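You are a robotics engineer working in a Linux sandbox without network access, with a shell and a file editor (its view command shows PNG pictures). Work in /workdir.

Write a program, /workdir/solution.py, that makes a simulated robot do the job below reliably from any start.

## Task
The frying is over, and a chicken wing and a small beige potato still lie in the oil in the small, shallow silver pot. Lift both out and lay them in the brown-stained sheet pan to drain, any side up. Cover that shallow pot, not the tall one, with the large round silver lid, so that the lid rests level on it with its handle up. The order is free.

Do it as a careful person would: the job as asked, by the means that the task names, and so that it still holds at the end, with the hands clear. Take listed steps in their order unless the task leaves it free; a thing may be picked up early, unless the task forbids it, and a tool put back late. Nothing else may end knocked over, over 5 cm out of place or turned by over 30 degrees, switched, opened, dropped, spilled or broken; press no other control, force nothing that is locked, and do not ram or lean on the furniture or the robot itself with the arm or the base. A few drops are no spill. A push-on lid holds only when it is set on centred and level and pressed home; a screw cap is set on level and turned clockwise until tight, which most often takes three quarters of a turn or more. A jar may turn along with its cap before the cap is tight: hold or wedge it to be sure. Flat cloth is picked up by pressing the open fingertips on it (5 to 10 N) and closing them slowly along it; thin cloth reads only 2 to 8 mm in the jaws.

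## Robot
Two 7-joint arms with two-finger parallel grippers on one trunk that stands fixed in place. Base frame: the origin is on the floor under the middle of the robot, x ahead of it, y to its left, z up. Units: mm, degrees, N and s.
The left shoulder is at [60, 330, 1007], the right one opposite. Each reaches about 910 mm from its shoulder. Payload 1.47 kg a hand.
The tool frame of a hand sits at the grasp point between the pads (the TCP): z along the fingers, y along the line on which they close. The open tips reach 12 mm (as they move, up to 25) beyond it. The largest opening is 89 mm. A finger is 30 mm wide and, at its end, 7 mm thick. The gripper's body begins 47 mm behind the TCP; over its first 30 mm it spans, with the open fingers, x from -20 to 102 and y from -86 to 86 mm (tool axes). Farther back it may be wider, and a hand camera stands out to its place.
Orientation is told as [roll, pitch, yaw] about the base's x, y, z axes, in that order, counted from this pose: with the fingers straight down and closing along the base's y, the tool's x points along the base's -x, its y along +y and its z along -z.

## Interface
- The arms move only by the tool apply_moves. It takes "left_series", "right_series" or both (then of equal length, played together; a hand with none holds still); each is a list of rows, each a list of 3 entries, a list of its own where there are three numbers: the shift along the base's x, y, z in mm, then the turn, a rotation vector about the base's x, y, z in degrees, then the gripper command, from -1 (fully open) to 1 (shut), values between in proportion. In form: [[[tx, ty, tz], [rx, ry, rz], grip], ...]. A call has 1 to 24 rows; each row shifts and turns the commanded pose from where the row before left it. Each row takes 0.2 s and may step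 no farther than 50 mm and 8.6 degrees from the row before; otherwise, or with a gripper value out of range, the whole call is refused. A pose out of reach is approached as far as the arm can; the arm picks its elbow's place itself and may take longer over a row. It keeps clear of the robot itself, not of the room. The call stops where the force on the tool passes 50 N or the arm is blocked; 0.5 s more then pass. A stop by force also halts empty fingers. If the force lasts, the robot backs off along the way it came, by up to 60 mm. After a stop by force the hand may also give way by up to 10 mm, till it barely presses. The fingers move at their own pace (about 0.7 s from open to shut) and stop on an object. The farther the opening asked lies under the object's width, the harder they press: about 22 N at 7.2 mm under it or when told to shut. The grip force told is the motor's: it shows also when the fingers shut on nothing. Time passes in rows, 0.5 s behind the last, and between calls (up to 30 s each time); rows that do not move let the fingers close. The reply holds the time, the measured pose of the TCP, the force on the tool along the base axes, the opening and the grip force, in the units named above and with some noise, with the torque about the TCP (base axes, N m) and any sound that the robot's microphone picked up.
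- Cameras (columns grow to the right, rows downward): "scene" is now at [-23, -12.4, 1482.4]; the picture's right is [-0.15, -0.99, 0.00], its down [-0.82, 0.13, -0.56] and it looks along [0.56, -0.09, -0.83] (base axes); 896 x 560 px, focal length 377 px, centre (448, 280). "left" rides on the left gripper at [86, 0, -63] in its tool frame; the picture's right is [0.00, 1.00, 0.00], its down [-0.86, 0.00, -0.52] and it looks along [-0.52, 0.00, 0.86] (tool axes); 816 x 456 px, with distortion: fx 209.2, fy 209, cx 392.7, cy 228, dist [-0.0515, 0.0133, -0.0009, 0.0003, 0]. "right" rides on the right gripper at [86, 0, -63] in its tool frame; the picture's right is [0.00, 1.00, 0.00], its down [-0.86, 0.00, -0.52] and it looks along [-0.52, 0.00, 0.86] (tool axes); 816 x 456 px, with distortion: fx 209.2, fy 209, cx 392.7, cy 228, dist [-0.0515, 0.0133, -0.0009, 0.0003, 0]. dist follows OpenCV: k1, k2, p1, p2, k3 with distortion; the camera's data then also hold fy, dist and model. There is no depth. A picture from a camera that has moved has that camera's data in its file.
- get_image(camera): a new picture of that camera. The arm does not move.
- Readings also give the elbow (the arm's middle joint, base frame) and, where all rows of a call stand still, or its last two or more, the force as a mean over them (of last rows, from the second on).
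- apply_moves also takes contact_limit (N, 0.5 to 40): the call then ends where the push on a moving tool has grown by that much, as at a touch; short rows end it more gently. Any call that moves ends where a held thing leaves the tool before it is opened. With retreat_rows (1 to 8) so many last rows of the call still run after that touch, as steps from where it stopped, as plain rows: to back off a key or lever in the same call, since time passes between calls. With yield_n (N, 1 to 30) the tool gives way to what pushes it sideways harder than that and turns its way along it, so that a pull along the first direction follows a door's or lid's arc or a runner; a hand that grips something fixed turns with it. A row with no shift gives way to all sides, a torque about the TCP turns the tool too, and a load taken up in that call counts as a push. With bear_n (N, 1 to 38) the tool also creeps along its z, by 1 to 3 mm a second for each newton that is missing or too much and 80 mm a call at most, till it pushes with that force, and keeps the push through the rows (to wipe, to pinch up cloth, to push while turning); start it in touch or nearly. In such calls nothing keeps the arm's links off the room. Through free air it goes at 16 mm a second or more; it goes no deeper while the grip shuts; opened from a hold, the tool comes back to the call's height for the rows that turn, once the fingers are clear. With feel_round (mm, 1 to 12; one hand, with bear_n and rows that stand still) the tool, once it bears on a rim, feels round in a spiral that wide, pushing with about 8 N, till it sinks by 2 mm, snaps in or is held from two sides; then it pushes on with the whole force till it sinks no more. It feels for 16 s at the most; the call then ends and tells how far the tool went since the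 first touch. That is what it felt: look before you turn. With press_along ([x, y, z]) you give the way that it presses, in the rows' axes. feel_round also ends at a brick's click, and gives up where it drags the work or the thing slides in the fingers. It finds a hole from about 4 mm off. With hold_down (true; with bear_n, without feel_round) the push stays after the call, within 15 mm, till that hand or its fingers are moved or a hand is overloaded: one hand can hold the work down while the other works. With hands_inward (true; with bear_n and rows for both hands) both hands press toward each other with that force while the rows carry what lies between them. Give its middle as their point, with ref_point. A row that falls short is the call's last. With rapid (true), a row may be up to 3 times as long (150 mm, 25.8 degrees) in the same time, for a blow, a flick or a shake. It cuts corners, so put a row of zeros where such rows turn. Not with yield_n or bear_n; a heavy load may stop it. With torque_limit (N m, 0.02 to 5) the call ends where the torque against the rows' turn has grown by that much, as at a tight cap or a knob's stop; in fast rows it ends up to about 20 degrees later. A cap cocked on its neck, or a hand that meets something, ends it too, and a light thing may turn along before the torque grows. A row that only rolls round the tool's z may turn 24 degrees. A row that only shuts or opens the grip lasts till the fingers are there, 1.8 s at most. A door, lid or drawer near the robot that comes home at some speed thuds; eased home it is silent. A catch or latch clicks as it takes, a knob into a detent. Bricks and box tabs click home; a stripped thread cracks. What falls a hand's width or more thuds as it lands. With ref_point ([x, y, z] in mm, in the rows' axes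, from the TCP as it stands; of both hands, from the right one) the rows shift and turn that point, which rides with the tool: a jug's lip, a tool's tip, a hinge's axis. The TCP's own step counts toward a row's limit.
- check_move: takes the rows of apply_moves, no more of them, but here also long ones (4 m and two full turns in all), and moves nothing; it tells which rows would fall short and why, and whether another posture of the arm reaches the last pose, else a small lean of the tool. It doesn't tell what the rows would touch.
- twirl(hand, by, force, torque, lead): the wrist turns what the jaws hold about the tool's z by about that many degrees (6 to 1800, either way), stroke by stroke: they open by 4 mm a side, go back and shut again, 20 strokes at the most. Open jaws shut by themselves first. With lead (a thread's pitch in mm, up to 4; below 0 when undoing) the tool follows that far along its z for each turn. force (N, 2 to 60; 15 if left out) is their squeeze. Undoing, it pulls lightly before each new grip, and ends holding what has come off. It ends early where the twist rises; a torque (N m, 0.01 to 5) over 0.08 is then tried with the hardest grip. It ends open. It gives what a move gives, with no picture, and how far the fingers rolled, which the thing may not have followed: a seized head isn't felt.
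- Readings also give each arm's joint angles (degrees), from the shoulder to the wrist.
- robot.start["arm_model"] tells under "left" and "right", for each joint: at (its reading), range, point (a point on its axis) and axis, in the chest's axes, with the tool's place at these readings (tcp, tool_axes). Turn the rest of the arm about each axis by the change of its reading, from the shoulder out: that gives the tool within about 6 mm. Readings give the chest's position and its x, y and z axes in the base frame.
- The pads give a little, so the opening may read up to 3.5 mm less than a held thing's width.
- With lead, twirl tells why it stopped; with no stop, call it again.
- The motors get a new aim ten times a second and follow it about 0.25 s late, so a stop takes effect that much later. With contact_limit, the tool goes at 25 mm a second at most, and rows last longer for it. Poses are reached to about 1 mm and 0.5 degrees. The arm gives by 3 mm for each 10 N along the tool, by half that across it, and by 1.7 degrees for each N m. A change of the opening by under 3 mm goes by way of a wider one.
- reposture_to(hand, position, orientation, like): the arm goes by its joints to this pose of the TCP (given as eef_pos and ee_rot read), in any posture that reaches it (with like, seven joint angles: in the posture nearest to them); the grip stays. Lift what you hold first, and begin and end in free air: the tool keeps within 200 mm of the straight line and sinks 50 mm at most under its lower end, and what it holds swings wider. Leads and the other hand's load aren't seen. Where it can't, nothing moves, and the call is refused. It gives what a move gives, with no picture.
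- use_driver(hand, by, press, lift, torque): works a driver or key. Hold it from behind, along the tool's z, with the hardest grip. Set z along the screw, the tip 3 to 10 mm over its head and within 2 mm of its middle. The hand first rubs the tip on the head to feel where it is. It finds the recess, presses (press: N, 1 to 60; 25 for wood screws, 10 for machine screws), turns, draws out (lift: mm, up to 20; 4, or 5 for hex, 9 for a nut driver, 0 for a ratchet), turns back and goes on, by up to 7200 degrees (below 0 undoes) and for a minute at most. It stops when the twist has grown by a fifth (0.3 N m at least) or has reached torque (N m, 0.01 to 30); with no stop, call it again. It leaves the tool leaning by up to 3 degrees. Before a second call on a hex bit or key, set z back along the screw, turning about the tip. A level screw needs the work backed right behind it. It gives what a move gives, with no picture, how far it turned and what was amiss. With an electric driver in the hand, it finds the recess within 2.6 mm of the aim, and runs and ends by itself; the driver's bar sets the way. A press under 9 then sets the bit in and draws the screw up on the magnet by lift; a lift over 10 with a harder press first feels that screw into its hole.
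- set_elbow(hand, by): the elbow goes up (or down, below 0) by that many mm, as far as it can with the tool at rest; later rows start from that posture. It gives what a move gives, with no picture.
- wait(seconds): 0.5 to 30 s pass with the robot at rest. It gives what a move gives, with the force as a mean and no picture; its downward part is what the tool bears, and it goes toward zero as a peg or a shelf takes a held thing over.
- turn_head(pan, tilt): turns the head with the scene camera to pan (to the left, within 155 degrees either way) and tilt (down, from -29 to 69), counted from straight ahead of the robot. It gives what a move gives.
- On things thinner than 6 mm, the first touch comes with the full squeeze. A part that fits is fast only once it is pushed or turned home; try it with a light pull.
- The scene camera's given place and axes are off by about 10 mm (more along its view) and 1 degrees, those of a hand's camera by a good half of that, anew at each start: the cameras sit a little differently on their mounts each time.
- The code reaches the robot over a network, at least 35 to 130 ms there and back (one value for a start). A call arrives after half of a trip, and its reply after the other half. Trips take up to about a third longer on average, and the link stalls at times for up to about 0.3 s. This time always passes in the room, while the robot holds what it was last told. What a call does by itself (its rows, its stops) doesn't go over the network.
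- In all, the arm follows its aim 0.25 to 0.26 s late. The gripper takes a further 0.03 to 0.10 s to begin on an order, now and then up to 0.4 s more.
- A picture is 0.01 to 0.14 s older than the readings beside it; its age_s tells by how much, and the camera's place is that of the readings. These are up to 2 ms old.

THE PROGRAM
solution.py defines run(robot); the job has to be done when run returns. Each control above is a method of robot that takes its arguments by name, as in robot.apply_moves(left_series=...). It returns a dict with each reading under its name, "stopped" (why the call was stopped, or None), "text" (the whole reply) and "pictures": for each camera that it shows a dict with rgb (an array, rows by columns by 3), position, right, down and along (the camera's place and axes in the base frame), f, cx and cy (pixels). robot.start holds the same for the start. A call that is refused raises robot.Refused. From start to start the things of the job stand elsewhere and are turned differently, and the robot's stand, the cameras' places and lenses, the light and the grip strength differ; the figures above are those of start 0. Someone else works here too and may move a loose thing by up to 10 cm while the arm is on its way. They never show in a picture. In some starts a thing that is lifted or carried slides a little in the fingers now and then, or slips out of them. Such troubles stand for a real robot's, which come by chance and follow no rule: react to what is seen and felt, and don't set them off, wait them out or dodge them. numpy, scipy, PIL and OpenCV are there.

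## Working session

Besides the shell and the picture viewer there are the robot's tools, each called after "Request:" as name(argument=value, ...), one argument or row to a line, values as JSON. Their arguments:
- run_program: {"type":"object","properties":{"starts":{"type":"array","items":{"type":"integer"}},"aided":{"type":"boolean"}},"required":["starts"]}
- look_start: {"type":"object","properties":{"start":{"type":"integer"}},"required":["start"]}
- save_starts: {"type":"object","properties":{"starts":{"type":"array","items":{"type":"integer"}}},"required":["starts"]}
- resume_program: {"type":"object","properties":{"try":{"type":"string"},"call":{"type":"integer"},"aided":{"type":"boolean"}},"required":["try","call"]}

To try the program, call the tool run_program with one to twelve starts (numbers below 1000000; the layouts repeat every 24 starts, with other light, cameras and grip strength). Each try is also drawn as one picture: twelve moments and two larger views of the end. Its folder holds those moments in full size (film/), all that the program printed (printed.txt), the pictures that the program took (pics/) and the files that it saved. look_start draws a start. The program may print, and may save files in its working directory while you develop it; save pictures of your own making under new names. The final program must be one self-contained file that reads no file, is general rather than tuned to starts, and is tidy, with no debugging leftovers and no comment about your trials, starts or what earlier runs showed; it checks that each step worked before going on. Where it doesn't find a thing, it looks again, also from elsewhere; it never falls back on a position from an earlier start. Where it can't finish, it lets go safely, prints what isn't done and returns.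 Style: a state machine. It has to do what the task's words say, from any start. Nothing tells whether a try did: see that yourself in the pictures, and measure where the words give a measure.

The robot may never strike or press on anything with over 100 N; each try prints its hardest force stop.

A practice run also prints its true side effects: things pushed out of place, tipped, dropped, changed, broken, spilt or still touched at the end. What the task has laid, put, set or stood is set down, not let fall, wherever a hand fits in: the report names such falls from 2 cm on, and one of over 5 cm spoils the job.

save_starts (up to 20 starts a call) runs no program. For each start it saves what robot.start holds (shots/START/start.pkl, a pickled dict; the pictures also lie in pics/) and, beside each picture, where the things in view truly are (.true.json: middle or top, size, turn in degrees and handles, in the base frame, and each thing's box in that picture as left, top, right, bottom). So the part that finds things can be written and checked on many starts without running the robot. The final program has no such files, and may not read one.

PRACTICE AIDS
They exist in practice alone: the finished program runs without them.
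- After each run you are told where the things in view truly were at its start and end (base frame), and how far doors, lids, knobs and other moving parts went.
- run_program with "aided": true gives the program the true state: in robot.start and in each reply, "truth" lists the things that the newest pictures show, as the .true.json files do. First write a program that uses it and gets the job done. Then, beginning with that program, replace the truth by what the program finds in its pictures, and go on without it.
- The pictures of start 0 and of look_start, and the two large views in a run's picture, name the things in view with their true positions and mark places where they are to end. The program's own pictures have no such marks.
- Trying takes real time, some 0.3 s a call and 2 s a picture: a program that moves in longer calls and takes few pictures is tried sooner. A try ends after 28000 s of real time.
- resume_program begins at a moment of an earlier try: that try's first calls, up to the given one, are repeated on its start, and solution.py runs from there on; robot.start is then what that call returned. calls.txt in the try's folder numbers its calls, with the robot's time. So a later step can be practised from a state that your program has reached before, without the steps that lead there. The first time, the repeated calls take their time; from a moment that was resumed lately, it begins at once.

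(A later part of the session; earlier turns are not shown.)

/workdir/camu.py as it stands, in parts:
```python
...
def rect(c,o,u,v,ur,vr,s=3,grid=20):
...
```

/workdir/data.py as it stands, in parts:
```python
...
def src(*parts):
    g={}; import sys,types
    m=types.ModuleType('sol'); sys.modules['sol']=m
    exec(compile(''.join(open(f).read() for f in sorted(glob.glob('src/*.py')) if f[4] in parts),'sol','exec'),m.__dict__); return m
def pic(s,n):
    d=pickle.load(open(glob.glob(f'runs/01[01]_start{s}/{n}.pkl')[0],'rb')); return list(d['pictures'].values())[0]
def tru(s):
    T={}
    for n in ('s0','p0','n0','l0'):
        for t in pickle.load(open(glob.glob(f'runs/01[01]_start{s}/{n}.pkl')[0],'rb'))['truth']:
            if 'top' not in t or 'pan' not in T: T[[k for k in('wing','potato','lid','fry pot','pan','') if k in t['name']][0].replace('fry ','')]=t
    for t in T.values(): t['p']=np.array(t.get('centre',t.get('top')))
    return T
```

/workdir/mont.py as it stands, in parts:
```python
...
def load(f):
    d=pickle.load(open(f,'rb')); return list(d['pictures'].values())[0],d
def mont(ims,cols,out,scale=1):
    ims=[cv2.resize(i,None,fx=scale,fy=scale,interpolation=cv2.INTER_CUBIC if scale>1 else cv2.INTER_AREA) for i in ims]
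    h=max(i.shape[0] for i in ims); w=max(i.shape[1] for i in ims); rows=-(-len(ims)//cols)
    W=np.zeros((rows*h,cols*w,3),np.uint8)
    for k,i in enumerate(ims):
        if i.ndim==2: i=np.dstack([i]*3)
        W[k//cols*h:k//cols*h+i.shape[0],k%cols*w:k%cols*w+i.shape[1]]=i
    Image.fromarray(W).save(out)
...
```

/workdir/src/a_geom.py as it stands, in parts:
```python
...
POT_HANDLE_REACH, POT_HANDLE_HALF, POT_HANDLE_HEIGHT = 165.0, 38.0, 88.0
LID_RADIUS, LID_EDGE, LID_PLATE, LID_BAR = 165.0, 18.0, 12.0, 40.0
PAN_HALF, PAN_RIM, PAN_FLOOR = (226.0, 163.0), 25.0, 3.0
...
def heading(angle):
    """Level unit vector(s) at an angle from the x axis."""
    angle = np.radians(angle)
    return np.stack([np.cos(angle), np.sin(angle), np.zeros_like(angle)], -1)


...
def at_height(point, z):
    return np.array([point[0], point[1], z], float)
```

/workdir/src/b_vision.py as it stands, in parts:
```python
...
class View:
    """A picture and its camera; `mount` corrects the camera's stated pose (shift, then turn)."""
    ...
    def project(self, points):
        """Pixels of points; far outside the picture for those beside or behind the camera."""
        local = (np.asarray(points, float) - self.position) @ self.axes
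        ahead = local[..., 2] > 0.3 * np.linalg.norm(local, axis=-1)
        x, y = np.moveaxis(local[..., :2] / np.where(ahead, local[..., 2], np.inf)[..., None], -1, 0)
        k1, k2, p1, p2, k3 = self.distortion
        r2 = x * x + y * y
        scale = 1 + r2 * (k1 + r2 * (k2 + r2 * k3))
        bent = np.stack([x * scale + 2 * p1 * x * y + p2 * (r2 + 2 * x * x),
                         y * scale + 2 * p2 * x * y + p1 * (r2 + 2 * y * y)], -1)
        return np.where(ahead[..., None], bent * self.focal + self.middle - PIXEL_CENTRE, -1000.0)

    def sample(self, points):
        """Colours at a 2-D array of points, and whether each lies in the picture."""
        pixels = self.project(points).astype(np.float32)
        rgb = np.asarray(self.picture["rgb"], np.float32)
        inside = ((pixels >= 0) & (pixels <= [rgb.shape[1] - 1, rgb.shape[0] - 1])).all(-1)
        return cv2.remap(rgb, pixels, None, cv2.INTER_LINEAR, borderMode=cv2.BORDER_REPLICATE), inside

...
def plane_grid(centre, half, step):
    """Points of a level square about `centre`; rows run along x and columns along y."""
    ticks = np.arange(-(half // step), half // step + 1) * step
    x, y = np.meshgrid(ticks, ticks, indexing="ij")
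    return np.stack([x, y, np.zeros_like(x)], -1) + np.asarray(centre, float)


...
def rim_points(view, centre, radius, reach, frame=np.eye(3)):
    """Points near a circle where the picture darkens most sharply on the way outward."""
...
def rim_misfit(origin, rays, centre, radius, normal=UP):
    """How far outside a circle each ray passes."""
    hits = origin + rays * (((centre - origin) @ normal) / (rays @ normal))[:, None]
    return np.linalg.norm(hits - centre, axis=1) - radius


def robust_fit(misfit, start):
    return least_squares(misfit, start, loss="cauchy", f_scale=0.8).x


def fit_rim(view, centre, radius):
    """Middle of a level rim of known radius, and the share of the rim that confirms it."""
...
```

```bash
cd /workdir; cat base.py kin.py data.py t1.py feas.py camu.py mont.py
```

```text
import numpy as np, cv2, pickle, json
from scipy.spatial.transform import Rotation as Rot
R0=np.diag([-1.,1,-1])
def rotm(rpy): return Rot.from_euler('xyz',rpy,degrees=True).as_matrix()@R0
def rpy(R): return Rot.from_matrix(R@R0.T).as_euler('xyz',degrees=True)
def rv(v): return Rot.from_rotvec(np.array(v,float),degrees=True).as_matrix()
def tool(az,lean,roll):
    # fingers lean toward azimuth az; roll 0: camera on the upper (outer) side
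    return rv([0,0,az])@rv([0,-lean,0])@rv([0,0,180+roll])@R0
class Bot:
    def __init__(s,robot):
        s.r=robot; s.last=robot.start; s.grip={'left':-1,'right':-1}; s.n=0
    def pose(s,h): return np.array(s.last[h+'_eef_pos']),rotm(s.last[h+'_ee_rot'])
    def move(s,h,p=None,R=None,g=None,step=45,astep=8,hold=0,**kw):
        p0,Ra=s.pose(h)
        p=p0 if p is None else np.array(p,float); R=Ra if R is None else R
        if g is not None: s.grip[h]=g
        w=Rot.from_matrix(R@Ra.T).as_rotvec(degrees=True); d=p-p0
        n=int(max(1,np.ceil(np.linalg.norm(d)/step),np.ceil(np.linalg.norm(w)/astep)))
        rows=[[list(d/n),list(w/n),s.grip[h]]]*n+[[[0,0,0],[0,0,0],s.grip[h]]]*hold
        while rows:
            s.last=s.r.apply_moves(**{h+'_series':rows[:24]},**kw); rows=rows[24:]
            if s.last['stopped']: print('STOP',s.last['stopped'][:70]); break
        pp,RR=s.pose(h)
        if np.linalg.norm(pp-p)>8 or s.last['stopped']: print(h,'to',p.round(1),'err',(pp-p).round(1),np.degrees(Rot.from_matrix(RR@R.T).magnitude()).round(1),'q',*np.round(s.last[h+'_joint angles']).astype(int),'F',s.last[h+'_contact_force'],'w',s.last[h+'_gripper_width'])
        return s.last
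    def pic(s,c,name):
        r=s.r.get_image(camera=c); r=dict(s.last,**r)
        pickle.dump(r,open(f'{name}.pkl','wb'))
        return r['pictures'][c]
def tr(b,n):
    for t in b.last['truth']:
        if n in t['name']: return t
def repost(b,arm,h,p,R):
    q,e=arm.ik(np.array(p,float),R)
    b.last=b.r.reposture_to(hand=h,position=list(map(float,p)),orientation=list(rpy(R)),like=list(q))
    if b.last['stopped']: print('repost',q.round(),round(e,1),b.last[h+'_joint angles'],b.last[h+'_eef_pos'],b.last['stopped'],b.last['t'])
def gw(w): return 1-2*w/88.7
import numpy as np
from scipy.spatial.transform import Rotation as Rot
def axrot(a,t):
    c,s=np.cos(t),np.sin(t); x,y,z=a
    K=np.array([[0,-z,y],[z,0,-x],[-y,x,0]]); return np.eye(3)+s*K+(1-c)*K@K
class Arm:
    def __init__(s,st,h):
        m=st['arm_model'][h]; c=np.array(st['chest position']); 
        s.q0=np.array(m['at']); s.lim=np.array(m['range']); s.P=np.array(m['point'])+c; s.A=np.array(m['axis']); s.A/=np.linalg.norm(s.A,axis=1)[:,None]
        s.tcp=np.array(m['tcp'])+c; s.R=np.array(m['tool_axes']).T
    def fk(s,q):
        R=np.eye(3); t=np.zeros(3); P=[];A=[]
        for i in range(7):
            P.append(R@s.P[i]+t); A.append(R@s.A[i])
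            Q=axrot(s.A[i],np.radians(q[i]-s.q0[i])); t=R@(s.P[i]-Q@s.P[i])+t; R=R@Q
        return R@s.tcp+t,R@s.R,np.array(P),np.array(A)
    def ik(s,p,R,q=None):
        d=p-s.P[0]; az=np.degrees(np.arctan2(d[1],d[0])); sg=np.sign(s.A[0][2])
        ref=np.array([az*sg,20,0,80,0,70,0.])
        q=ref.copy() if q is None else np.array(q,float)
        for i in range(200):
            pp,RR,P,A=s.fk(q)
            e=np.r_[(p-pp)/300,Rot.from_matrix(R@RR.T).as_rotvec()]
            J=np.r_[np.cross(A,pp-P).T/300,A.T]
            Ji=J.T@np.linalg.inv(J@J.T+1e-3*np.eye(6))
            dq=Ji@e
            if i<150: dq+=(np.eye(7)-Ji@J)@np.radians([0,0,-q[2],0,0,0,0])*.5
            dq*=min(1,.3/np.abs(dq).max())
            q=np.clip(q+np.degrees(dq),s.lim[:,0]+3,s.lim[:,1]-3); q[3]=max(q[3],25)
            if np.abs(dq).max()<1e-4: break
        return q,np.linalg.norm(e)*300
import glob,pickle,numpy as np
np.set_printoptions(precision=1,suppress=True,linewidth=170)
def src(*parts):
    g={}; import sys,types
    m=types.ModuleType('sol'); sys.modules['sol']=m
    exec(compile(''.join(open(f).read() for f in sorted(glob.glob('src/*.py')) if f[4] in parts),'sol','exec'),m.__dict__); return m
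def pic(s,n):
    d=pickle.load(open(glob.glob(f'runs/01[01]_start{s}/{n}.pkl')[0],'rb')); return list(d['pictures'].values())[0]
def tru(s):
    T={}
    for n in ('s0','p0','n0','l0'):
        for t in pickle.load(open(glob.glob(f'runs/01[01]_start{s}/{n}.pkl')[0],'rb'))['truth']:
            if 'top' not in t or 'pan' not in T: T[[k for k in('wing','potato','lid','fry pot','pan','') if k in t['name']][0].replace('fry ','')]=t
    for t in T.values(): t['p']=np.array(t.get('centre',t.get('top')))
    return T
from data import *
import time
m=src('a','b'); M={}
for s in range(24):
    T=tru(s); v=m.View(pic(s,'s0')); t=time.time()
    p,sp=m.search_rings(v,[(115,100,1),(113,2,.6)],np.array([600,0,0.]),900,m.WORK_HEIGHTS)
    l,sl=m.search_rings(v,[(165,18,1),(150,18,.6)],np.array([600,0,0.]),900,m.WORK_HEIGHTS)
    t=time.time()-t
    ps=[pic(s,f'p{i}') for i in range(6)]; cs=[];qs=[]
    for q in ps:
        f,sc=m.search_rings(m.View(q),[(115,100,1)],T['pot']['p'],60,752+np.arange(-30,31,6))
        c,k=m.fit_rim(m.View(q),f+[0,0,100],115); cs.append(c); qs.append(k)
    out=[]
    for idx in ([0,1,2,3,4,5],[0,3,4,5],[0,1,2,3]):
        mo,c,k=m.calibrate_mount([ps[i] for i in idx],[cs[i] for i in idx],115); out+=[c-T['pot']['p']-[0,0,50],round(k,2)]
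        if len(idx)==6: M[s]=mo
    print(s,p-T['pot']['p']+[0,0,50],round(sp,2),l-T['lid']['p']+[0,0,23],round(sl,2),round(t,1),round(min(qs),2),M[s],*out)
pickle.dump(M,open('mounts.pkl','wb'))
import numpy as np
from base import *
def boxpts(x,y,z,s=6):
    g=[np.linspace(a,b,max(2,int(np.ceil((b-a)/s))+1)) for a,b in (x,y,z)]
    P=np.stack(np.meshgrid(*g,indexing='ij'),-1); m=np.zeros(P.shape[:3],int)
    m[[0,-1]]+=1; m[:,[0,-1]]+=1; m[:,:,[0,-1]]+=1
    return P[m>=1]
def hand(w):
    th=np.arcsin((35.465-(89-w)/2)/55); tip=12+55*np.cos(th)-42
    L=[]
    for s in (1,-1):
        f=boxpts((-15,15),(w/2,w/2+7),(tip-40,tip),7); L.append(f*[1,s,1])
        f=boxpts((-8,8),(w/2+7,w/2+14),(tip-40,tip-12),7); L.append(f*[1,s,1])
        a=np.array([w/2+14,tip-42]); ky=np.interp(w,[0,56,89],[53,78,88]); kz=np.interp(w,[0,56,89],[-38,-52,-67])
        for t in np.linspace(0,1,8):
            for (p,q) in ((a,np.array([ky,kz])),(np.array([ky,kz]),np.array([50,kz-28]))):
                yz=p+(q-p)*t; L.append([[x,s*yz[0],yz[1]] for x in (-8,8)])
    for z in np.arange(-47,-200,-5):
        hx=np.interp(-z,[47,77,150],[22,28,39]); hy=np.interp(-z,[47,60,110,150],[50,53,50,42]); r=np.interp(-z,[47,100,150],[8,18,38])
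        t=np.linspace(0,2*np.pi,28,endpoint=False)+.01
        L.append(np.c_[np.sign(np.cos(t))*(hx-r)+r*np.cos(t),np.sign(np.sin(t))*(hy-r)+r*np.sin(t),0*t+z])
        L.append([[sx*hx,y,z] for sx in (1,-1) for y in (-20,0,20)]); L.append([[0,sy*hy,z] for sy in (1,-1)])
    L.append(boxpts((-62,-34),(-20,20),(-122,-82),10))
    c=boxpts((-14,14),(-14,14),(-28,0),7); a=np.array([-.517,0,.856]); r=np.array([.856,0,.517])
    L.append(np.array([86,0,-63])+c[:,:1]*r+c[:,1:2]*[0,1,0]+c[:,2:]*a)
    return np.vstack(L),tip
def clear(P,c,top=852):
    r=np.hypot(P[...,0]-c[0],P[...,1]-c[1]); dr=np.abs(r-112)-3; dz=P[...,2]-top
    d=np.where((dr>0)&(dz>0),np.hypot(dr,dz),np.maximum(dr,dz)); return d.min(-1)
def reach(p,R,S):
    v=p-247*R[:,2]-S; a=v@R[:,2]; b=np.sqrt(max(v@v-a*a,0)); return np.hypot(a,b-76)
def best(G,axis,maxdev,wid,pot,S,lim=640,up=True):
    out=[]; az0=np.degrees(np.arctan2(*(G-S)[1::-1]))
    H={}
    for lean in range(0,65,4):
      for daz in range(-60,61,15) if lean else [0]:
        for roll in range(-180,180,10):
          R=tool(az0+daz,lean,roll); y=R[:,1]
          if abs(y[2])>np.sin(np.radians(20)): continue
          dev=np.degrees(np.arcsin(abs(y@axis)))
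          if dev>maxdev: continue
          w=int(round((wid(dev)+14)/4)*4)
          if w not in H: H[w]=hand(w)
          P,tip=H[w]
          Q=P@R.T; p=G-R[:,2]*(tip-9); low=(Q[:,2]+p[2]).min(); p=p+[0,0,max(0,758-low)]
          rc=reach(p,R,S)
          if rc>lim: continue
          out.append((round(float(clear(Q+p,pot)),1),lean,daz,roll,round(dev),w,round(rc),round(max(0,758-low))))
    out.sort(reverse=True); return out[:2]
if __name__=='__main__':
  for name,pot,yaw,S in [('2',(771,-573),-45,-1),('0',(806,-537),-45,-1),('1',(842,-431),-45,-1),('4',(850,440),0,1),('14',(912,-290),-45,-1)]:
    S=np.array([60,330*S,1007]); u=rv([0,0,yaw])[:,0]; v=rv([0,0,yaw])[:,1]; c=np.r_[pot,0]
    print(name,'wing',best(c-44*u+15*v+[0,0,773],v,35,lambda d:37+d*.5,pot,S))
    print(name,'pota',best(c+50*u+[0,0,771],v,90,lambda d:40+12*np.sin(np.radians(d)),pot,S))
import numpy as np, cv2
def project(c,P):
    d=np.asarray(P,float)-c['position']; z=d@c['along']; x=d@c['right']/z; y=d@c['down']/z
    if 'dist' in c:
        k1,k2,p1,p2,k3=c['dist']; r=x*x+y*y; s=1+k1*r+k2*r*r+k3*r**3
        x,y=x*s+2*p1*x*y+p2*(r+2*x*x),y*s+p1*(r+2*y*y)+2*p2*x*y
    return np.stack([c['f']*x+c['cx'],c.get('fy',c['f'])*y+c['cy']],-1)
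def rect(c,o,u,v,ur,vr,s=3,grid=20):
    U,V=np.meshgrid(np.arange(ur[0],ur[1],1/s),np.arange(vr[0],vr[1],1/s))
    P=np.array(o)+U[...,None]*np.array(u)+V[...,None]*np.array(v)
    m=project(c,P).astype(np.float32); im=cv2.remap(c['rgb'],m[...,0],m[...,1],cv2.INTER_CUBIC)
    if grid:
        ov=im.copy()
        for a in range(int(np.ceil(ur[0]/grid))*grid,ur[1],grid):
            x=int((a-ur[0])*s); cv2.line(ov,(x,0),(x,9999),(255,0,0) if a else (0,255,0),1); cv2.putText(im,str(a),(x+1,10),0,.35,(255,255,0),1);cv2.putText(ov,str(a),(x+1,10),0,.35,(255,255,0),1)
        for a in range(int(np.ceil(vr[0]/grid))*grid,vr[1],grid):
            y=int((a-vr[0])*s); cv2.line(ov,(0,y),(9999,y),(255,0,0) if a else (0,255,0),1); cv2.putText(im,str(a),(1,y-1),0,.35,(255,255,0),1);cv2.putText(ov,str(a),(1,y-1),0,.35,(255,255,0),1)
        im=cv2.addWeighted(im,.65,ov,.35,0)
    return im
import sys,pickle,numpy as np,cv2
from PIL import Image
def load(f):
    d=pickle.load(open(f,'rb')); return list(d['pictures'].values())[0],d
def mont(ims,cols,out,scale=1):
    ims=[cv2.resize(i,None,fx=scale,fy=scale,interpolation=cv2.INTER_CUBIC if scale>1 else cv2.INTER_AREA) for i in ims]
    h=max(i.shape[0] for i in ims); w=max(i.shape[1] for i in ims); rows=-(-len(ims)//cols)
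    W=np.zeros((rows*h,cols*w,3),np.uint8)
    for k,i in enumerate(ims):
        if i.ndim==2: i=np.dstack([i]*3)
        W[k//cols*h:k//cols*h+i.shape[0],k%cols*w:k%cols*w+i.shape[1]]=i
    Image.fromarray(W).save(out)
if __name__=='__main__':
    mont([load(f'{sys.argv[1]}/{n}.pkl')[0]['rgb'] for n in sys.argv[3:]],int(sys.argv[2]),'v.png')
```

```bash
cd /workdir; cat body.py; python -c "
from data import *
from mont import mont
ims=[pic(0,n)['rgb'] for n in ['s0','o0','p0','p3','n0','l0']]
mont(ims,2,'v.png')
import pprint
pprint.pprint(tru(0))
"; nproc
```

```text
def run(robot):
    b=Bot(robot); arms={h:Arm(robot.start,h) for h in ('left','right')}
    T={t['name']:t for t in robot.start['truth']}
    pot=np.array(T['shallow fry pot']['centre'])+[0,0,50]; lid=np.array(T['pot lid']['centre']); pan=T['stained sheet pan']; pan=np.array(pan.get('top',pan.get('centre')))
    for h,sg in (('left',1),('right',-1)):
        repost(b,arms[h],h,arms[h].P[0]+rv([0,0,75*sg])@[330,0,190],tool(75*sg,0,0))
    b.pic('scene','s0')
    h='left' if pot[1]>0 else 'right'; S=arms[h].P[0]
    def az(p): return np.degrees(np.arctan2(p[1]-S[1],p[0]-S[0]))
    def view(p,R,d,name,ahead=0.):
        along=R@[-.517,0,.856]; up=R@[.856,0,.517]
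        c=p-d*along-ahead*d*up
        b.move(h,c-R@[86,0,-63],R,hold=2); b.pic(h,name)
    a=az(pot)
    b.move(h,S+rv([0,0,a])@[480,0,170],tool(a,30,0),hold=2); b.pic(h,'o0')
    view(pot,tool(a,33,0),200,'p0',.2)
    view(pot,tool(a+35,42,0),210,'p1',.2)
    view(pot,tool(a-35,42,0),210,'p2',.2)
    view(pot,tool(a,58,0),230,'p3',.2)
    view(pot,tool(a-10,35,55),230,'p4',.2)
    view(pot,tool(a+10,35,-55),230,'p5',.2)
    a=az(pan); d=np.linalg.norm((pan-S)[:2])
    b.move(h,S+rv([0,0,a])@[min(d-130,700),0,20],tool(a,31,0),hold=2); b.pic(h,'n0')
    a=az(lid); d=np.linalg.norm((lid-S)[:2])
    b.move(h,S+rv([0,0,a])@[max(d-30,330),0,-70],tool(a,12,0),hold=2); b.pic(h,'l0')
    b.move(h,S+rv([0,0,a])@[max(d,330),0,-120],tool(a,0,0),hold=2); b.pic(h,'l1')
{'': {'axis': [-0.71, 0.71, 0.0],
      'centre': [1037.0, -707.0, 763.0],
      'handles': [[1040.0, -711.0, 763.0]],
      'moves': 'slides',
      'name': 'yellow lighter trigger',
      'now': -0.0,
      'p': array([1037., -707.,  763.]),
      'shut_open': [0.0, 9.0]},
 'lid': {'centre': [316.0, -210.0, 775.0],
         'foot_top_z': [752.0, 797.0],
         'handles': [[316.0, -210.0, 792.0]],
         'name': 'pot lid',
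         'p': array([ 316., -210.,  775.]),
         'size': [330.0, 330.0, 45.0],
         'tilt': 0,
         'yaw': -64.0},
 'pan': {'centre': [718.0, 0.0, 765.0],
         'foot_top_z': [752.0, 778.0],
         'name': 'stained sheet pan',
         'p': array([718.,   0., 765.]),
         'size': [326.0, 452.0, 26.0],
         'tilt': 0,
         'yaw': -134.0},
 'pot': {'centre': [806.0, -537.0, 802.0],
         'foot_top_z': [752.0, 852.0],
         'handles': [[695.0, -426.0, 840.0], [917.0, -648.0, 840.0]],
         'name': 'shallow fry pot',
         'p': array([ 806., -537.,  802.]),
         'size': [329.0, 230.0, 100.0],
         'tilt': 0,
         'yaw': -45.0},
 'potato': {'centre': [838.0, -575.0, 771.0],
            'foot_top_z': [748.0, 795.0],
            'name': 'new potato',
            'p': array([ 838., -575.,  771.]),
            'size': [52.0, 40.0, 34.0],
            'tilt': 15,
            'yaw': -135.0},
 'wing': {'centre': [773.0, -508.0, 772.0],
          'foot_top_z': [750.0, 794.0],
          'name': 'chicken wing',
          'p': array([ 773., -508.,  772.]),
          'size': [95.0, 37.0, 33.0],
          'tilt': 14,
          'yaw': -135.0}}
2
```

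View /workdir/v.png

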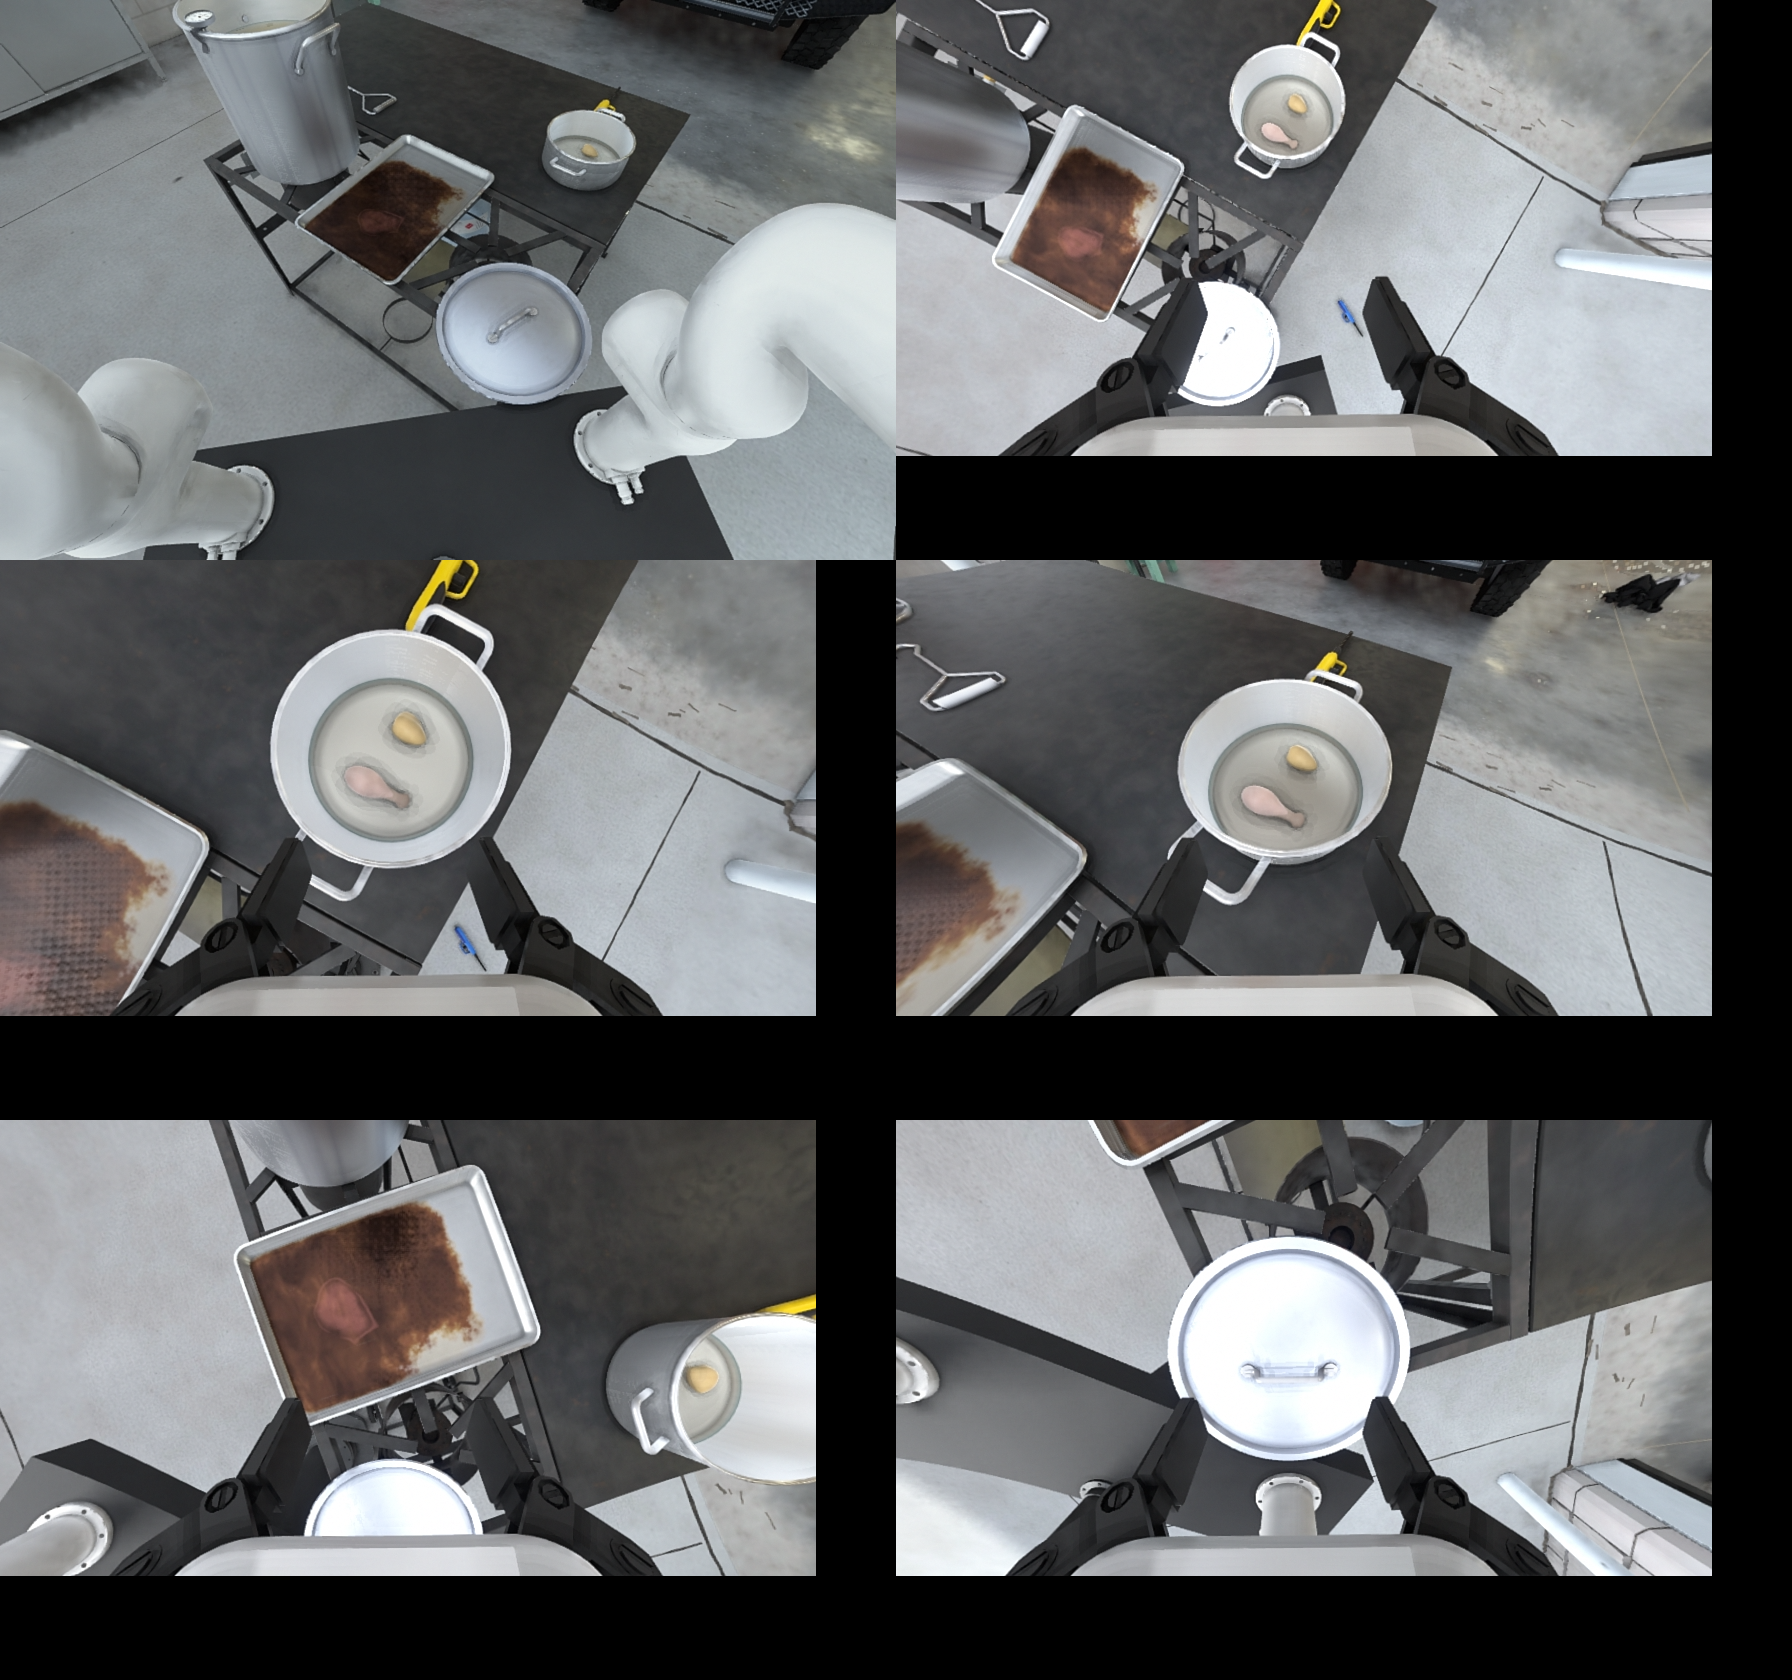

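```bash
cd /workdir; python -c "
from data import *
from mont import mont
from camu import rect
ims=[]
for s in range(24):
    T=tru(s); S=np.array([60,330*np.sign(T['pot']['p'][1]),1007])
    print(s,'pot',T['pot']['p'][:2],'pan',T['pan']['p'][:2],T['pan']['yaw'],round(np.linalg.norm((T['pan']['p']-S)[:2])),'lid',T['lid']['p'],T['lid']['yaw'],round(np.linalg.norm((T['lid']['p']-S)[:2])), 'bar-radial',round((T['lid']['yaw']-np.degrees(np.arctan2(*(T['lid']['p']-S)[1::-1]))+90)%180-90))
    u=np.array([np.cos(np.radians(T['lid']['yaw'])),np.sin(np.radians(T['lid']['yaw'])),0]); v=np.array([u[1],-u[0],0])
    ims.append(rect(pic(s,'l0'),np.r_[T['lid']['p'][:2],775],u,v,(-190,190),(-190,190),.75,0))
mont(ims,6,'v.png')
"
```

```text
0 pot [ 806. -537.] pan [718.   0.] -134.0 736 lid [ 316. -210.  775.] -64.0 283 bar-radial -89
1 pot [ 842. -431.] pan [754. 106.] -134.0 820 lid [ 375. -155.  775.] -37.0 360 bar-radial -66
2 pot [ 771. -573.] pan [683. -35.] -134.0 689 lid [ 342. -243.  775.] -52.0 295 bar-radial -69
3 pot [ 806. -537.] pan [718.   0.] -134.0 736 lid [ 371. -153.  775.] -46.0 358 bar-radial -76
4 pot [850. 440.] pan [408. 758.] -89.0 552 lid [442. 305. 775.] -56.0 383 bar-radial -52
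5 pot [ 842. -431.] pan [754. 106.] -134.0 820 lid [ 373. -110.  775.] -61.0 383 bar-radial 84
6 pot [ 842. -431.] pan [754. 106.] -134.0 820 lid [389. -68. 775.] -58.0 421 bar-radial 83
7 pot [ 771. -573.] pan [683. -35.] -134.0 689 lid [ 292. -249.  775.] 86.0 246 bar-radial 67
8 pot [ 771. -573.] pan [683. -35.] -134.0 689 lid [ 327. -327.  775.] 126.0 267 bar-radial -55
9 pot [ 771. -573.] pan [683. -35.] -134.0 689 lid [ 315. -228.  775.] 128.0 275 bar-radial -74
10 pot [ 842. -431.] pan [754. 106.] -134.0 820 lid [ 395. -102.  775.] -109.0 405 bar-radial 37
11 pot [ 842. -431.] pan [754. 106.] -134.0 820 lid [ 484. -232.  775.] -34.0 435 bar-radial -47
12 pot [ 771. -573.] pan [683. -35.] -134.0 689 lid [ 320. -272.  775.] -26.0 266 bar-radial -39
13 pot [ 771. -573.] pan [683. -35.] -134.0 689 lid [ 281. -224.  775.] 137.0 245 bar-radial -69
14 pot [ 912. -290.] pan [707. 328.] 44.0 923 lid [508. -41. 775.] 111.0 533 bar-radial 78
15 pot [ 842. -431.] pan [754. 106.] -134.0 820 lid [ 364. -146.  775.] 66.0 355 bar-radial 35
16 pot [ 842. -431.] pan [754. 106.] -134.0 820 lid [ 429. -163.  775.] -81.0 405 bar-radial 75
17 pot [ 842. -431.] pan [754. 106.] -134.0 820 lid [ 444. -187.  775.] 85.0 410 bar-radial 65
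18 pot [850. 440.] pan [408. 758.] -89.0 552 lid [448. 309. 775.] 12.0 389 bar-radial 15
19 pot [ 842. -431.] pan [754. 106.] -134.0 820 lid [396. -55. 775.] 129.0 434 bar-radial 90
20 pot [ 842. -431.] pan [754. 106.] -134.0 820 lid [ 349. -123.  775.] -175.0 355 bar-radial -31
21 pot [ 842. -431.] pan [754. 106.] -134.0 820 lid [ 524. -242.  775.] -132.0 472 bar-radial 37
22 pot [ 842. -431.] pan [754. 106.] -134.0 820 lid [ 358. -147.  775.] 62.0 350 bar-radial 30
23 pot [ 842. -431.] pan [754. 106.] -134.0 820 lid [ 379. -177.  775.] 60.0 354 bar-radial 34
```

View /workdir/v.png

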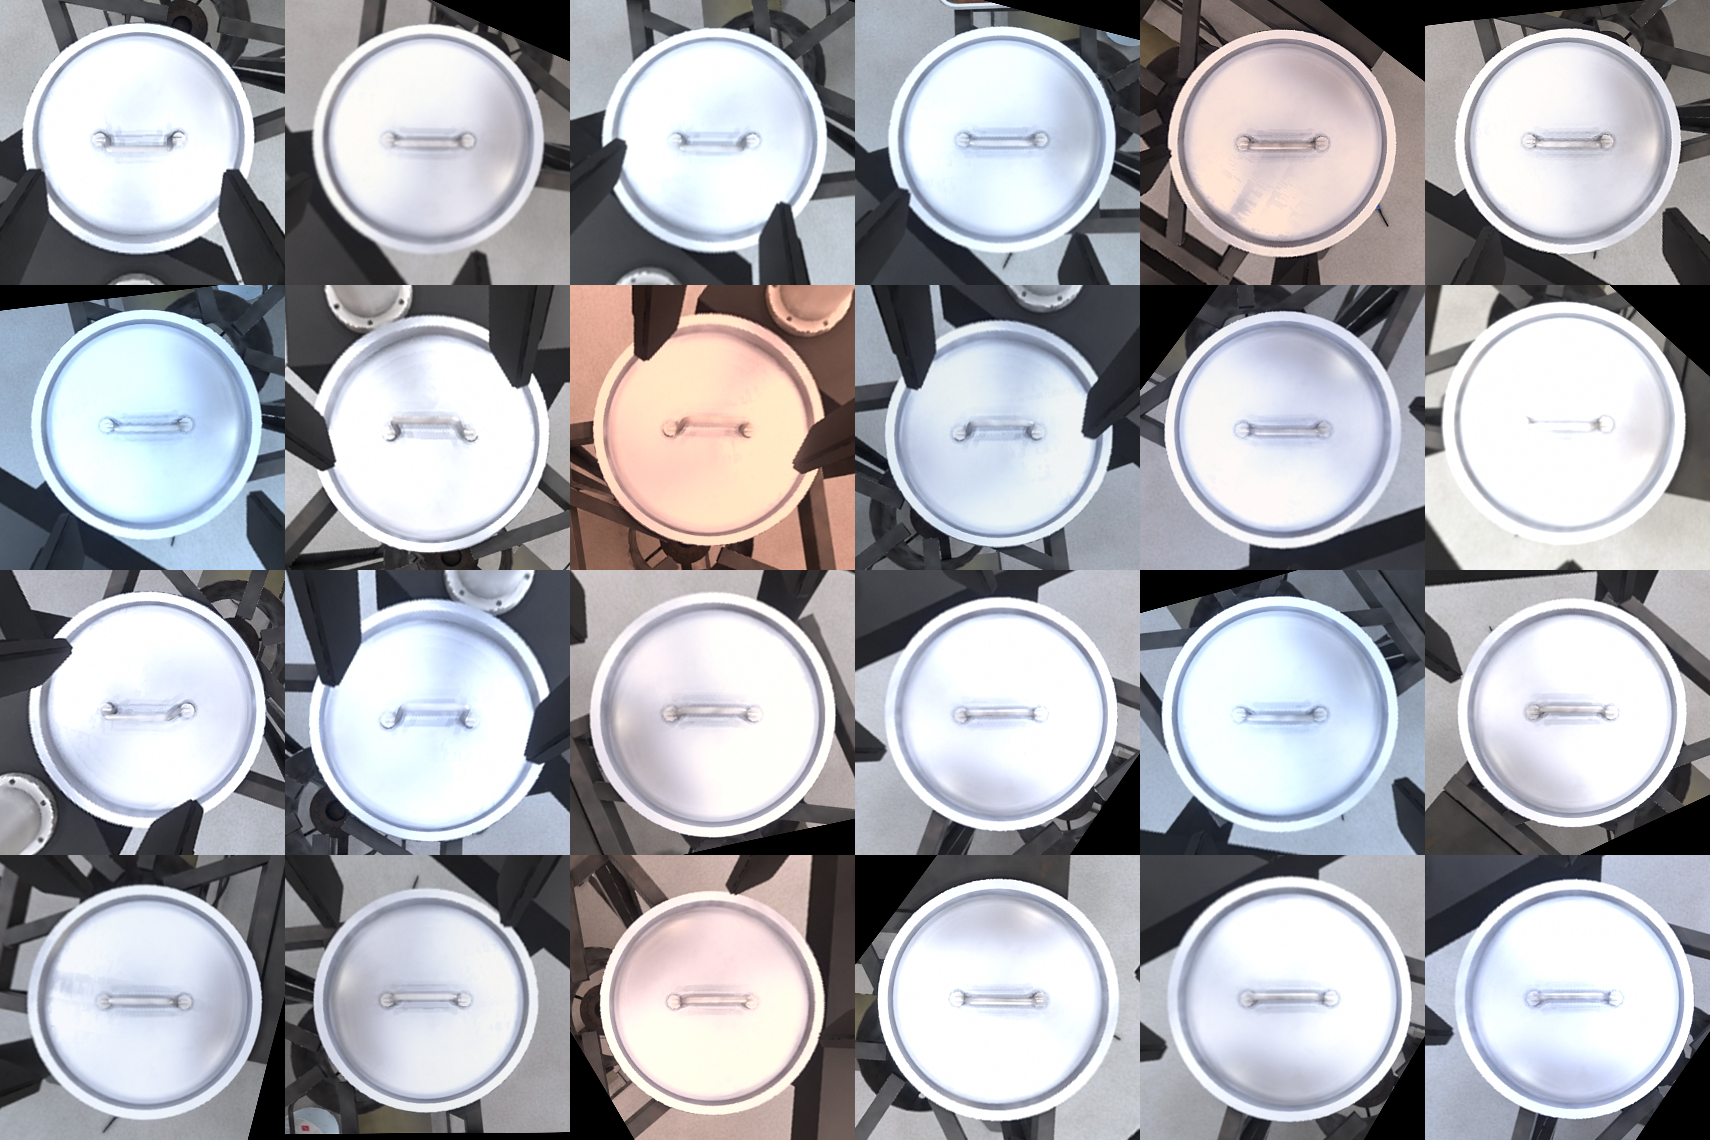

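```bash
cd /workdir; sed -i 's/ - PIXEL_CENTRE//; /^PIXEL_CENTRE/,+2d' src/b_vision.py; cat > t2.py <<'E'
from data import *
m=src('a','b'); M=pickle.load(open('mounts.pkl','rb'))
out=[]
for s in range(24):
    T=tru(s); vs=[m.View(pic(s,n),M[s]) for n in ('l0','l1')]; c=m.at_height(T['lid']['p'],772)
    rays=[m.rim_points(v,c,165,8)-v.position for v in vs]
    x=m.robust_fit(lambda x:np.concatenate([m.rim_misfit(v.position,r,x[:3],x[3]) for v,r in zip(vs,rays)]),np.r_[c,165])
    f=[m.fit_rim(v,c,165) for v in vs]
    print(s,x[:3]-c,x[3].round(1),*[(a-c,round(b,2)) for a,b in f])
    r=np.arange(120,180,2.); lv,ins=vs[0].sample(c+m.heading(np.arange(0,360,3.))[:,None]*r[:,None]); out.append(np.median(lv.mean(-1),0))
print(r); print(np.mean(out,0).round())
E
python t2.py
```

```text
0 [ 8.4  5.1 22. ] 146.3 (array([ -2.4,   0.1, -15.9]), np.float64(0.86)) (array([ -3.8,  -0.7, -15.5]), np.float64(0.88))
1 [1.  2.2 5.2] 164.4 (array([ -1.2,  -1.3, -15.4]), np.float64(0.98)) (array([-9.2, -5.8, -4.4]), np.float64(0.12))
2 [17.6  5.  34.2] 134.7 (array([ -1.8,  -1.1, -15.2]), np.float64(0.88)) (array([ -3.2,  -1.7, -15.2]), np.float64(0.9))
3 [-0.9 -1.5 -1.9] 165.3 (array([ -1.8,   0. , -16.4]), np.float64(0.95)) (array([ -2.9,  -1.3, -15.3]), np.float64(0.32))
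4 [-7.6  4.4 -3.6] 167.9 (array([ -1.6,  -0.3, -14.6]), np.float64(0.98)) (array([ -3.2,   0.2, -13.8]), np.float64(0.77))
5 [1.6 0.8 6.7] 159.7 (array([ -1.9,   0.1, -16.3]), np.float64(0.99)) (array([ -2.9,  -0.9, -15.6]), np.float64(0.34))
6 [-1.5 -3.3 -2.1] 164.4 (array([ -0.8,  -2. , -15.8]), np.float64(0.98)) (array([ -1.9,  -2.8, -15.2]), np.float64(0.29))
7 [21.7  6.6 20.6] 141.1 (array([ -0.4,  -0.5, -14.4]), np.float64(0.8)) (array([ -1.7,  -0.6, -14.3]), np.float64(0.78))
8 [18.2  0.8 20.7] 141.5 (array([ -2. ,   0.2, -15.1]), np.float64(0.86)) (array([-4.3, -0.7,  0.2]), np.float64(0.22))
9 [16.4  5.4 21.4] 141.6 (array([ -1.5,  -0.8, -15.4]), np.float64(0.86)) (array([ -2.8,  -1. , -15. ]), np.float64(0.88))
10 [ 0.1 -2.9  7. ] 157.5 (array([ -2.2,  -1.3, -16.2]), np.float64(0.98)) (array([  0.1, -10.7,  -2.5]), np.float64(0.15))
11 [-11.9   1.6   2.5] 155.5 (array([ -2.8,   0.1, -13.7]), np.float64(0.99)) (array([-12.5,  -1.3,  -4. ]), np.float64(0.18))
12 [23.4  6.1 29.8] 135.4 (array([ -0.5,   0.5, -14.9]), np.float64(0.86)) (array([-2.4, -2.2, -1.9]), np.float64(0.2))
13 [1.8 1.2 2.4] 160.4 (array([ -0.9,   0.1, -13.6]), np.float64(0.78)) (array([ -1.8,  -0.7, -13.6]), np.float64(0.82))
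14 [15.4  9.7 30.2] 134.6 (array([ -1.2,  -1.8, -15.2]), np.float64(1.0)) (array([-5.6,  4.4, -6.6]), np.float64(0.27))
15 [ 4.6 -1.8 11. ] 155.1 (array([ -0.8,  -1.4, -15.8]), np.float64(0.98)) (array([-9.6, -6.1, -5.1]), np.float64(0.13))
16 [ 9.2  3.  12.5] 156.8 (array([ -0.8,  -1.4, -15.6]), np.float64(1.0)) (array([-8.1, -5.8, -5.9]), np.float64(0.18))
17 [ 5.5 -0.7 13.4] 154.5 (array([ -1.7,   0. , -16. ]), np.float64(0.98)) (array([-10.5,  -2.8,  -4.2]), np.float64(0.16))
18 [-4.5  2.1  1.7] 160.3 (array([ -1.4,   0.2, -13.9]), np.float64(0.99)) (array([ -3.4,   0.3, -13.5]), np.float64(0.63))
19 [-2.4  2.9  2.7] 161.7 (array([ -0.5,  -0.8, -16.3]), np.float64(0.95)) (array([ -1.8,  -1.8, -15.4]), np.float64(0.75))
20 [-2.  -5.   2.8] 161.4 (array([ -0.4,   0.3, -17.1]), np.float64(0.99)) (array([ -1.7,  -1.4, -16.4]), np.float64(0.34))
21 [ 2.8  3.6 18. ] 143.0 (array([ -1.8,  -1.8, -16.1]), np.float64(1.0)) (array([-11. ,  10.6,   6.8]), np.float64(0.18))
22 [-4.  -3.3 -1.9] 163.2 (array([ -0.6,  -0.1, -15. ]), np.float64(0.99)) (array([ -1.2,  -0.9, -15. ]), np.float64(0.22))
23 [0.7 4.7 4.7] 163.5 (array([ -1.9,   0.4, -15.4]), np.float64(0.98)) (array([ -3. ,  -0.6, -14.8]), np.float64(0.22))
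[120. 122. 124. 126. 128. 130. 132. 134. 136. 138. 140. 142. 144. 146. 148. 150. 152. 154. 156. 158. 160. 162. 164. 166. 168. 170. 172. 174. 176. 178.]
[243. 241. 237. 230. 220. 207. 187. 176. 173. 173. 179. 205. 230. 238. 235. 234. 240. 226. 172. 127. 111. 104.  99.  97.  96.  96.  97.  96.  94.  93.]
```

```bash
cd /workdir; sed -i 's/LID_RADIUS, LID_EDGE, LID_PLATE, LID_BAR = 165.0, 18.0/LID_RADIUS, LID_EDGE, LID_PLATE, LID_BAR = 165.0, 4.5/' src/a_geom.py; cat > t3.py <<'E'
from data import *
from mont import mont
import cv2
m=src('a','b'); M=pickle.load(open('mounts.pkl','rb'))
ims=[]
for s in range(24):
    T=tru(s); v=m.View(pic(s,'p0'),M[s]); c=m.at_height(T['pot']['p'],772)
    g=m.plane_grid(c,110,1.0); rgb,ins=v.sample(g); L=np.log(rgb+8); ch=np.stack([L[...,0]-L[...,1],L[...,1]-L[...,2]],-1)
    r=np.linalg.norm((g-c)[...,:2],axis=-1)
    whole=np.asarray(v.picture['rgb'],np.float32); Lw=np.log(whole+8); cw=np.stack([Lw[...,0]-Lw[...,1],Lw[...,1]-Lw[...,2]],-1); ok=(whole.mean(-1)>90)&(whole.max(-1)<250); white=np.median(cw[ok],0)
    fl=np.median(ch[r<90],0); o=[]
    for k in('wing','potato'):
        mk=np.linalg.norm((g-T[k]['p'])[...,:2],axis=-1)<9; o+=[k,((np.median(ch[mk],0)-fl)*100).round(),np.median(rgb[mk],0).round()]
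    print(s,'white',(white*100).round(),'floor',((fl-white)*100).round(),np.median(rgb[r<90],0).round(),*o)
    d=cv2.GaussianBlur(ch-fl,(0,0),1.2)
    if s%2==0: ims+= [rgb.astype(np.uint8),np.clip(128+500*np.dstack([d[...,0],d[...,1],0*d[...,0]]),0,255).astype(np.uint8)]
mont(ims,6,'v.png')
E
python t3.py
```

```text
0 white [-2. -1.] floor [2. 4.] [193. 191. 186.] wing [12.  0.] [196. 172. 166.] potato [12. 26.] [198. 173. 129.]
1 white [3. 1.] floor [1. 4.] [184. 175. 166.] wing [13.  1.] [182. 153. 144.] potato [12. 26.] [188. 158. 112.]
2 white [-3. -2.] floor [1. 4.] [191. 192. 188.] wing [13.  1.] [193. 172. 167.] potato [12. 26.] [190. 169. 125.]
3 white [-5. -3.] floor [2. 3.] [195. 199. 199.] wing [12.  0.] [190. 173. 173.] potato [12. 26.] [209. 189. 145.]
4 white [10.  3.] floor [2. 5.] [183. 158. 145.] wing [12.  1.] [184. 141. 129.] potato [12. 27.] [194. 149. 102.]
5 white [4. 3.] floor [1. 3.] [205. 194. 182.] wing [12.  1.] [200. 167. 156.] potato [12. 26.] [210. 175. 125.]
6 white [-13. -11.] floor [2. 3.] [184. 205. 221.] wing [12.  0.] [183. 181. 194.] potato [12. 25.] [196. 193. 159.]
7 white [ 1. -1.] floor [2. 5.] [207. 199. 189.] wing [12.  1.] [203. 173. 164.] potato [12. 27.] [208. 178. 130.]
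8 white [29. 14.] floor [-6.  4.] [255. 201. 167.] wing [14.  1.] [255. 173. 143.] potato [10. 26.] [255. 182. 114.]
9 white [-5. -6.] floor [2. 5.] [197. 200. 201.] wing [12.  0.] [193. 173. 173.] potato [12. 26.] [203. 182. 140.]
10 white [-1. -5.] floor [2. 4.] [191. 187. 190.] wing [12.  1.] [192. 167. 167.] potato [12. 25.] [188. 163. 128.]
11 white [2. 3.] floor [1. 4.] [231. 221. 205.] wing [13.  1.] [230. 195. 180.] potato [12. 27.] [234. 198. 139.]
12 white [-1. -4.] floor [2. 4.] [199. 195. 194.] wing [12.  1.] [189. 165. 164.] potato [12. 26.] [199. 173. 132.]
13 white [-5. -8.] floor [3. 5.] [190. 195. 203.] wing [12.  0.] [187. 169. 176.] potato [12. 25.] [198. 179. 144.]
14 white [5. 1.] floor [2. 5.] [219. 202. 191.] wing [12.  1.] [205. 169. 159.] potato [12. 26.] [225. 183. 132.]
15 white [-1. -3.] floor [2. 5.] [205. 201. 198.] wing [12.  0.] [200. 174. 170.] potato [12. 25.] [222. 193. 145.]
16 white [ -8. -10.] floor [2. 5.] [189. 199. 209.] wing [12.  1.] [175. 163. 170.] potato [12. 25.] [202. 188. 151.]
17 white [2. 1.] floor [2. 4.] [219. 209. 199.] wing [12.  1.] [207. 176. 167.] potato [12. 26.] [221. 186. 134.]
18 white [-1. -3.] floor [2. 4.] [189. 185. 182.] wing [13.  1.] [197. 171. 168.] potato [12. 27.] [202. 176. 130.]
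19 white [1. 0.] floor [2. 3.] [196. 189. 183.] wing [13.  1.] [191. 164. 158.] potato [12. 27.] [198. 170. 123.]
20 white [14.  5.] floor [1. 5.] [232. 197. 178.] wing [13.  0.] [224. 168. 151.] potato [12. 26.] [229. 172. 119.]
21 white [ 0. -1.] floor [2. 4.] [201. 195. 189.] wing [13.  1.] [195. 168. 162.] potato [12. 26.] [213. 184. 134.]
22 white [-1. -3.] floor [2. 5.] [226. 221. 216.] wing [12.  0.] [217. 188. 183.] potato [12. 26.] [231. 201. 150.]
23 white [-3. -7.] floor [2. 4.] [194. 194. 202.] wing [13.  1.] [187. 166. 171.] potato [12. 25.] [194. 173. 139.]
```

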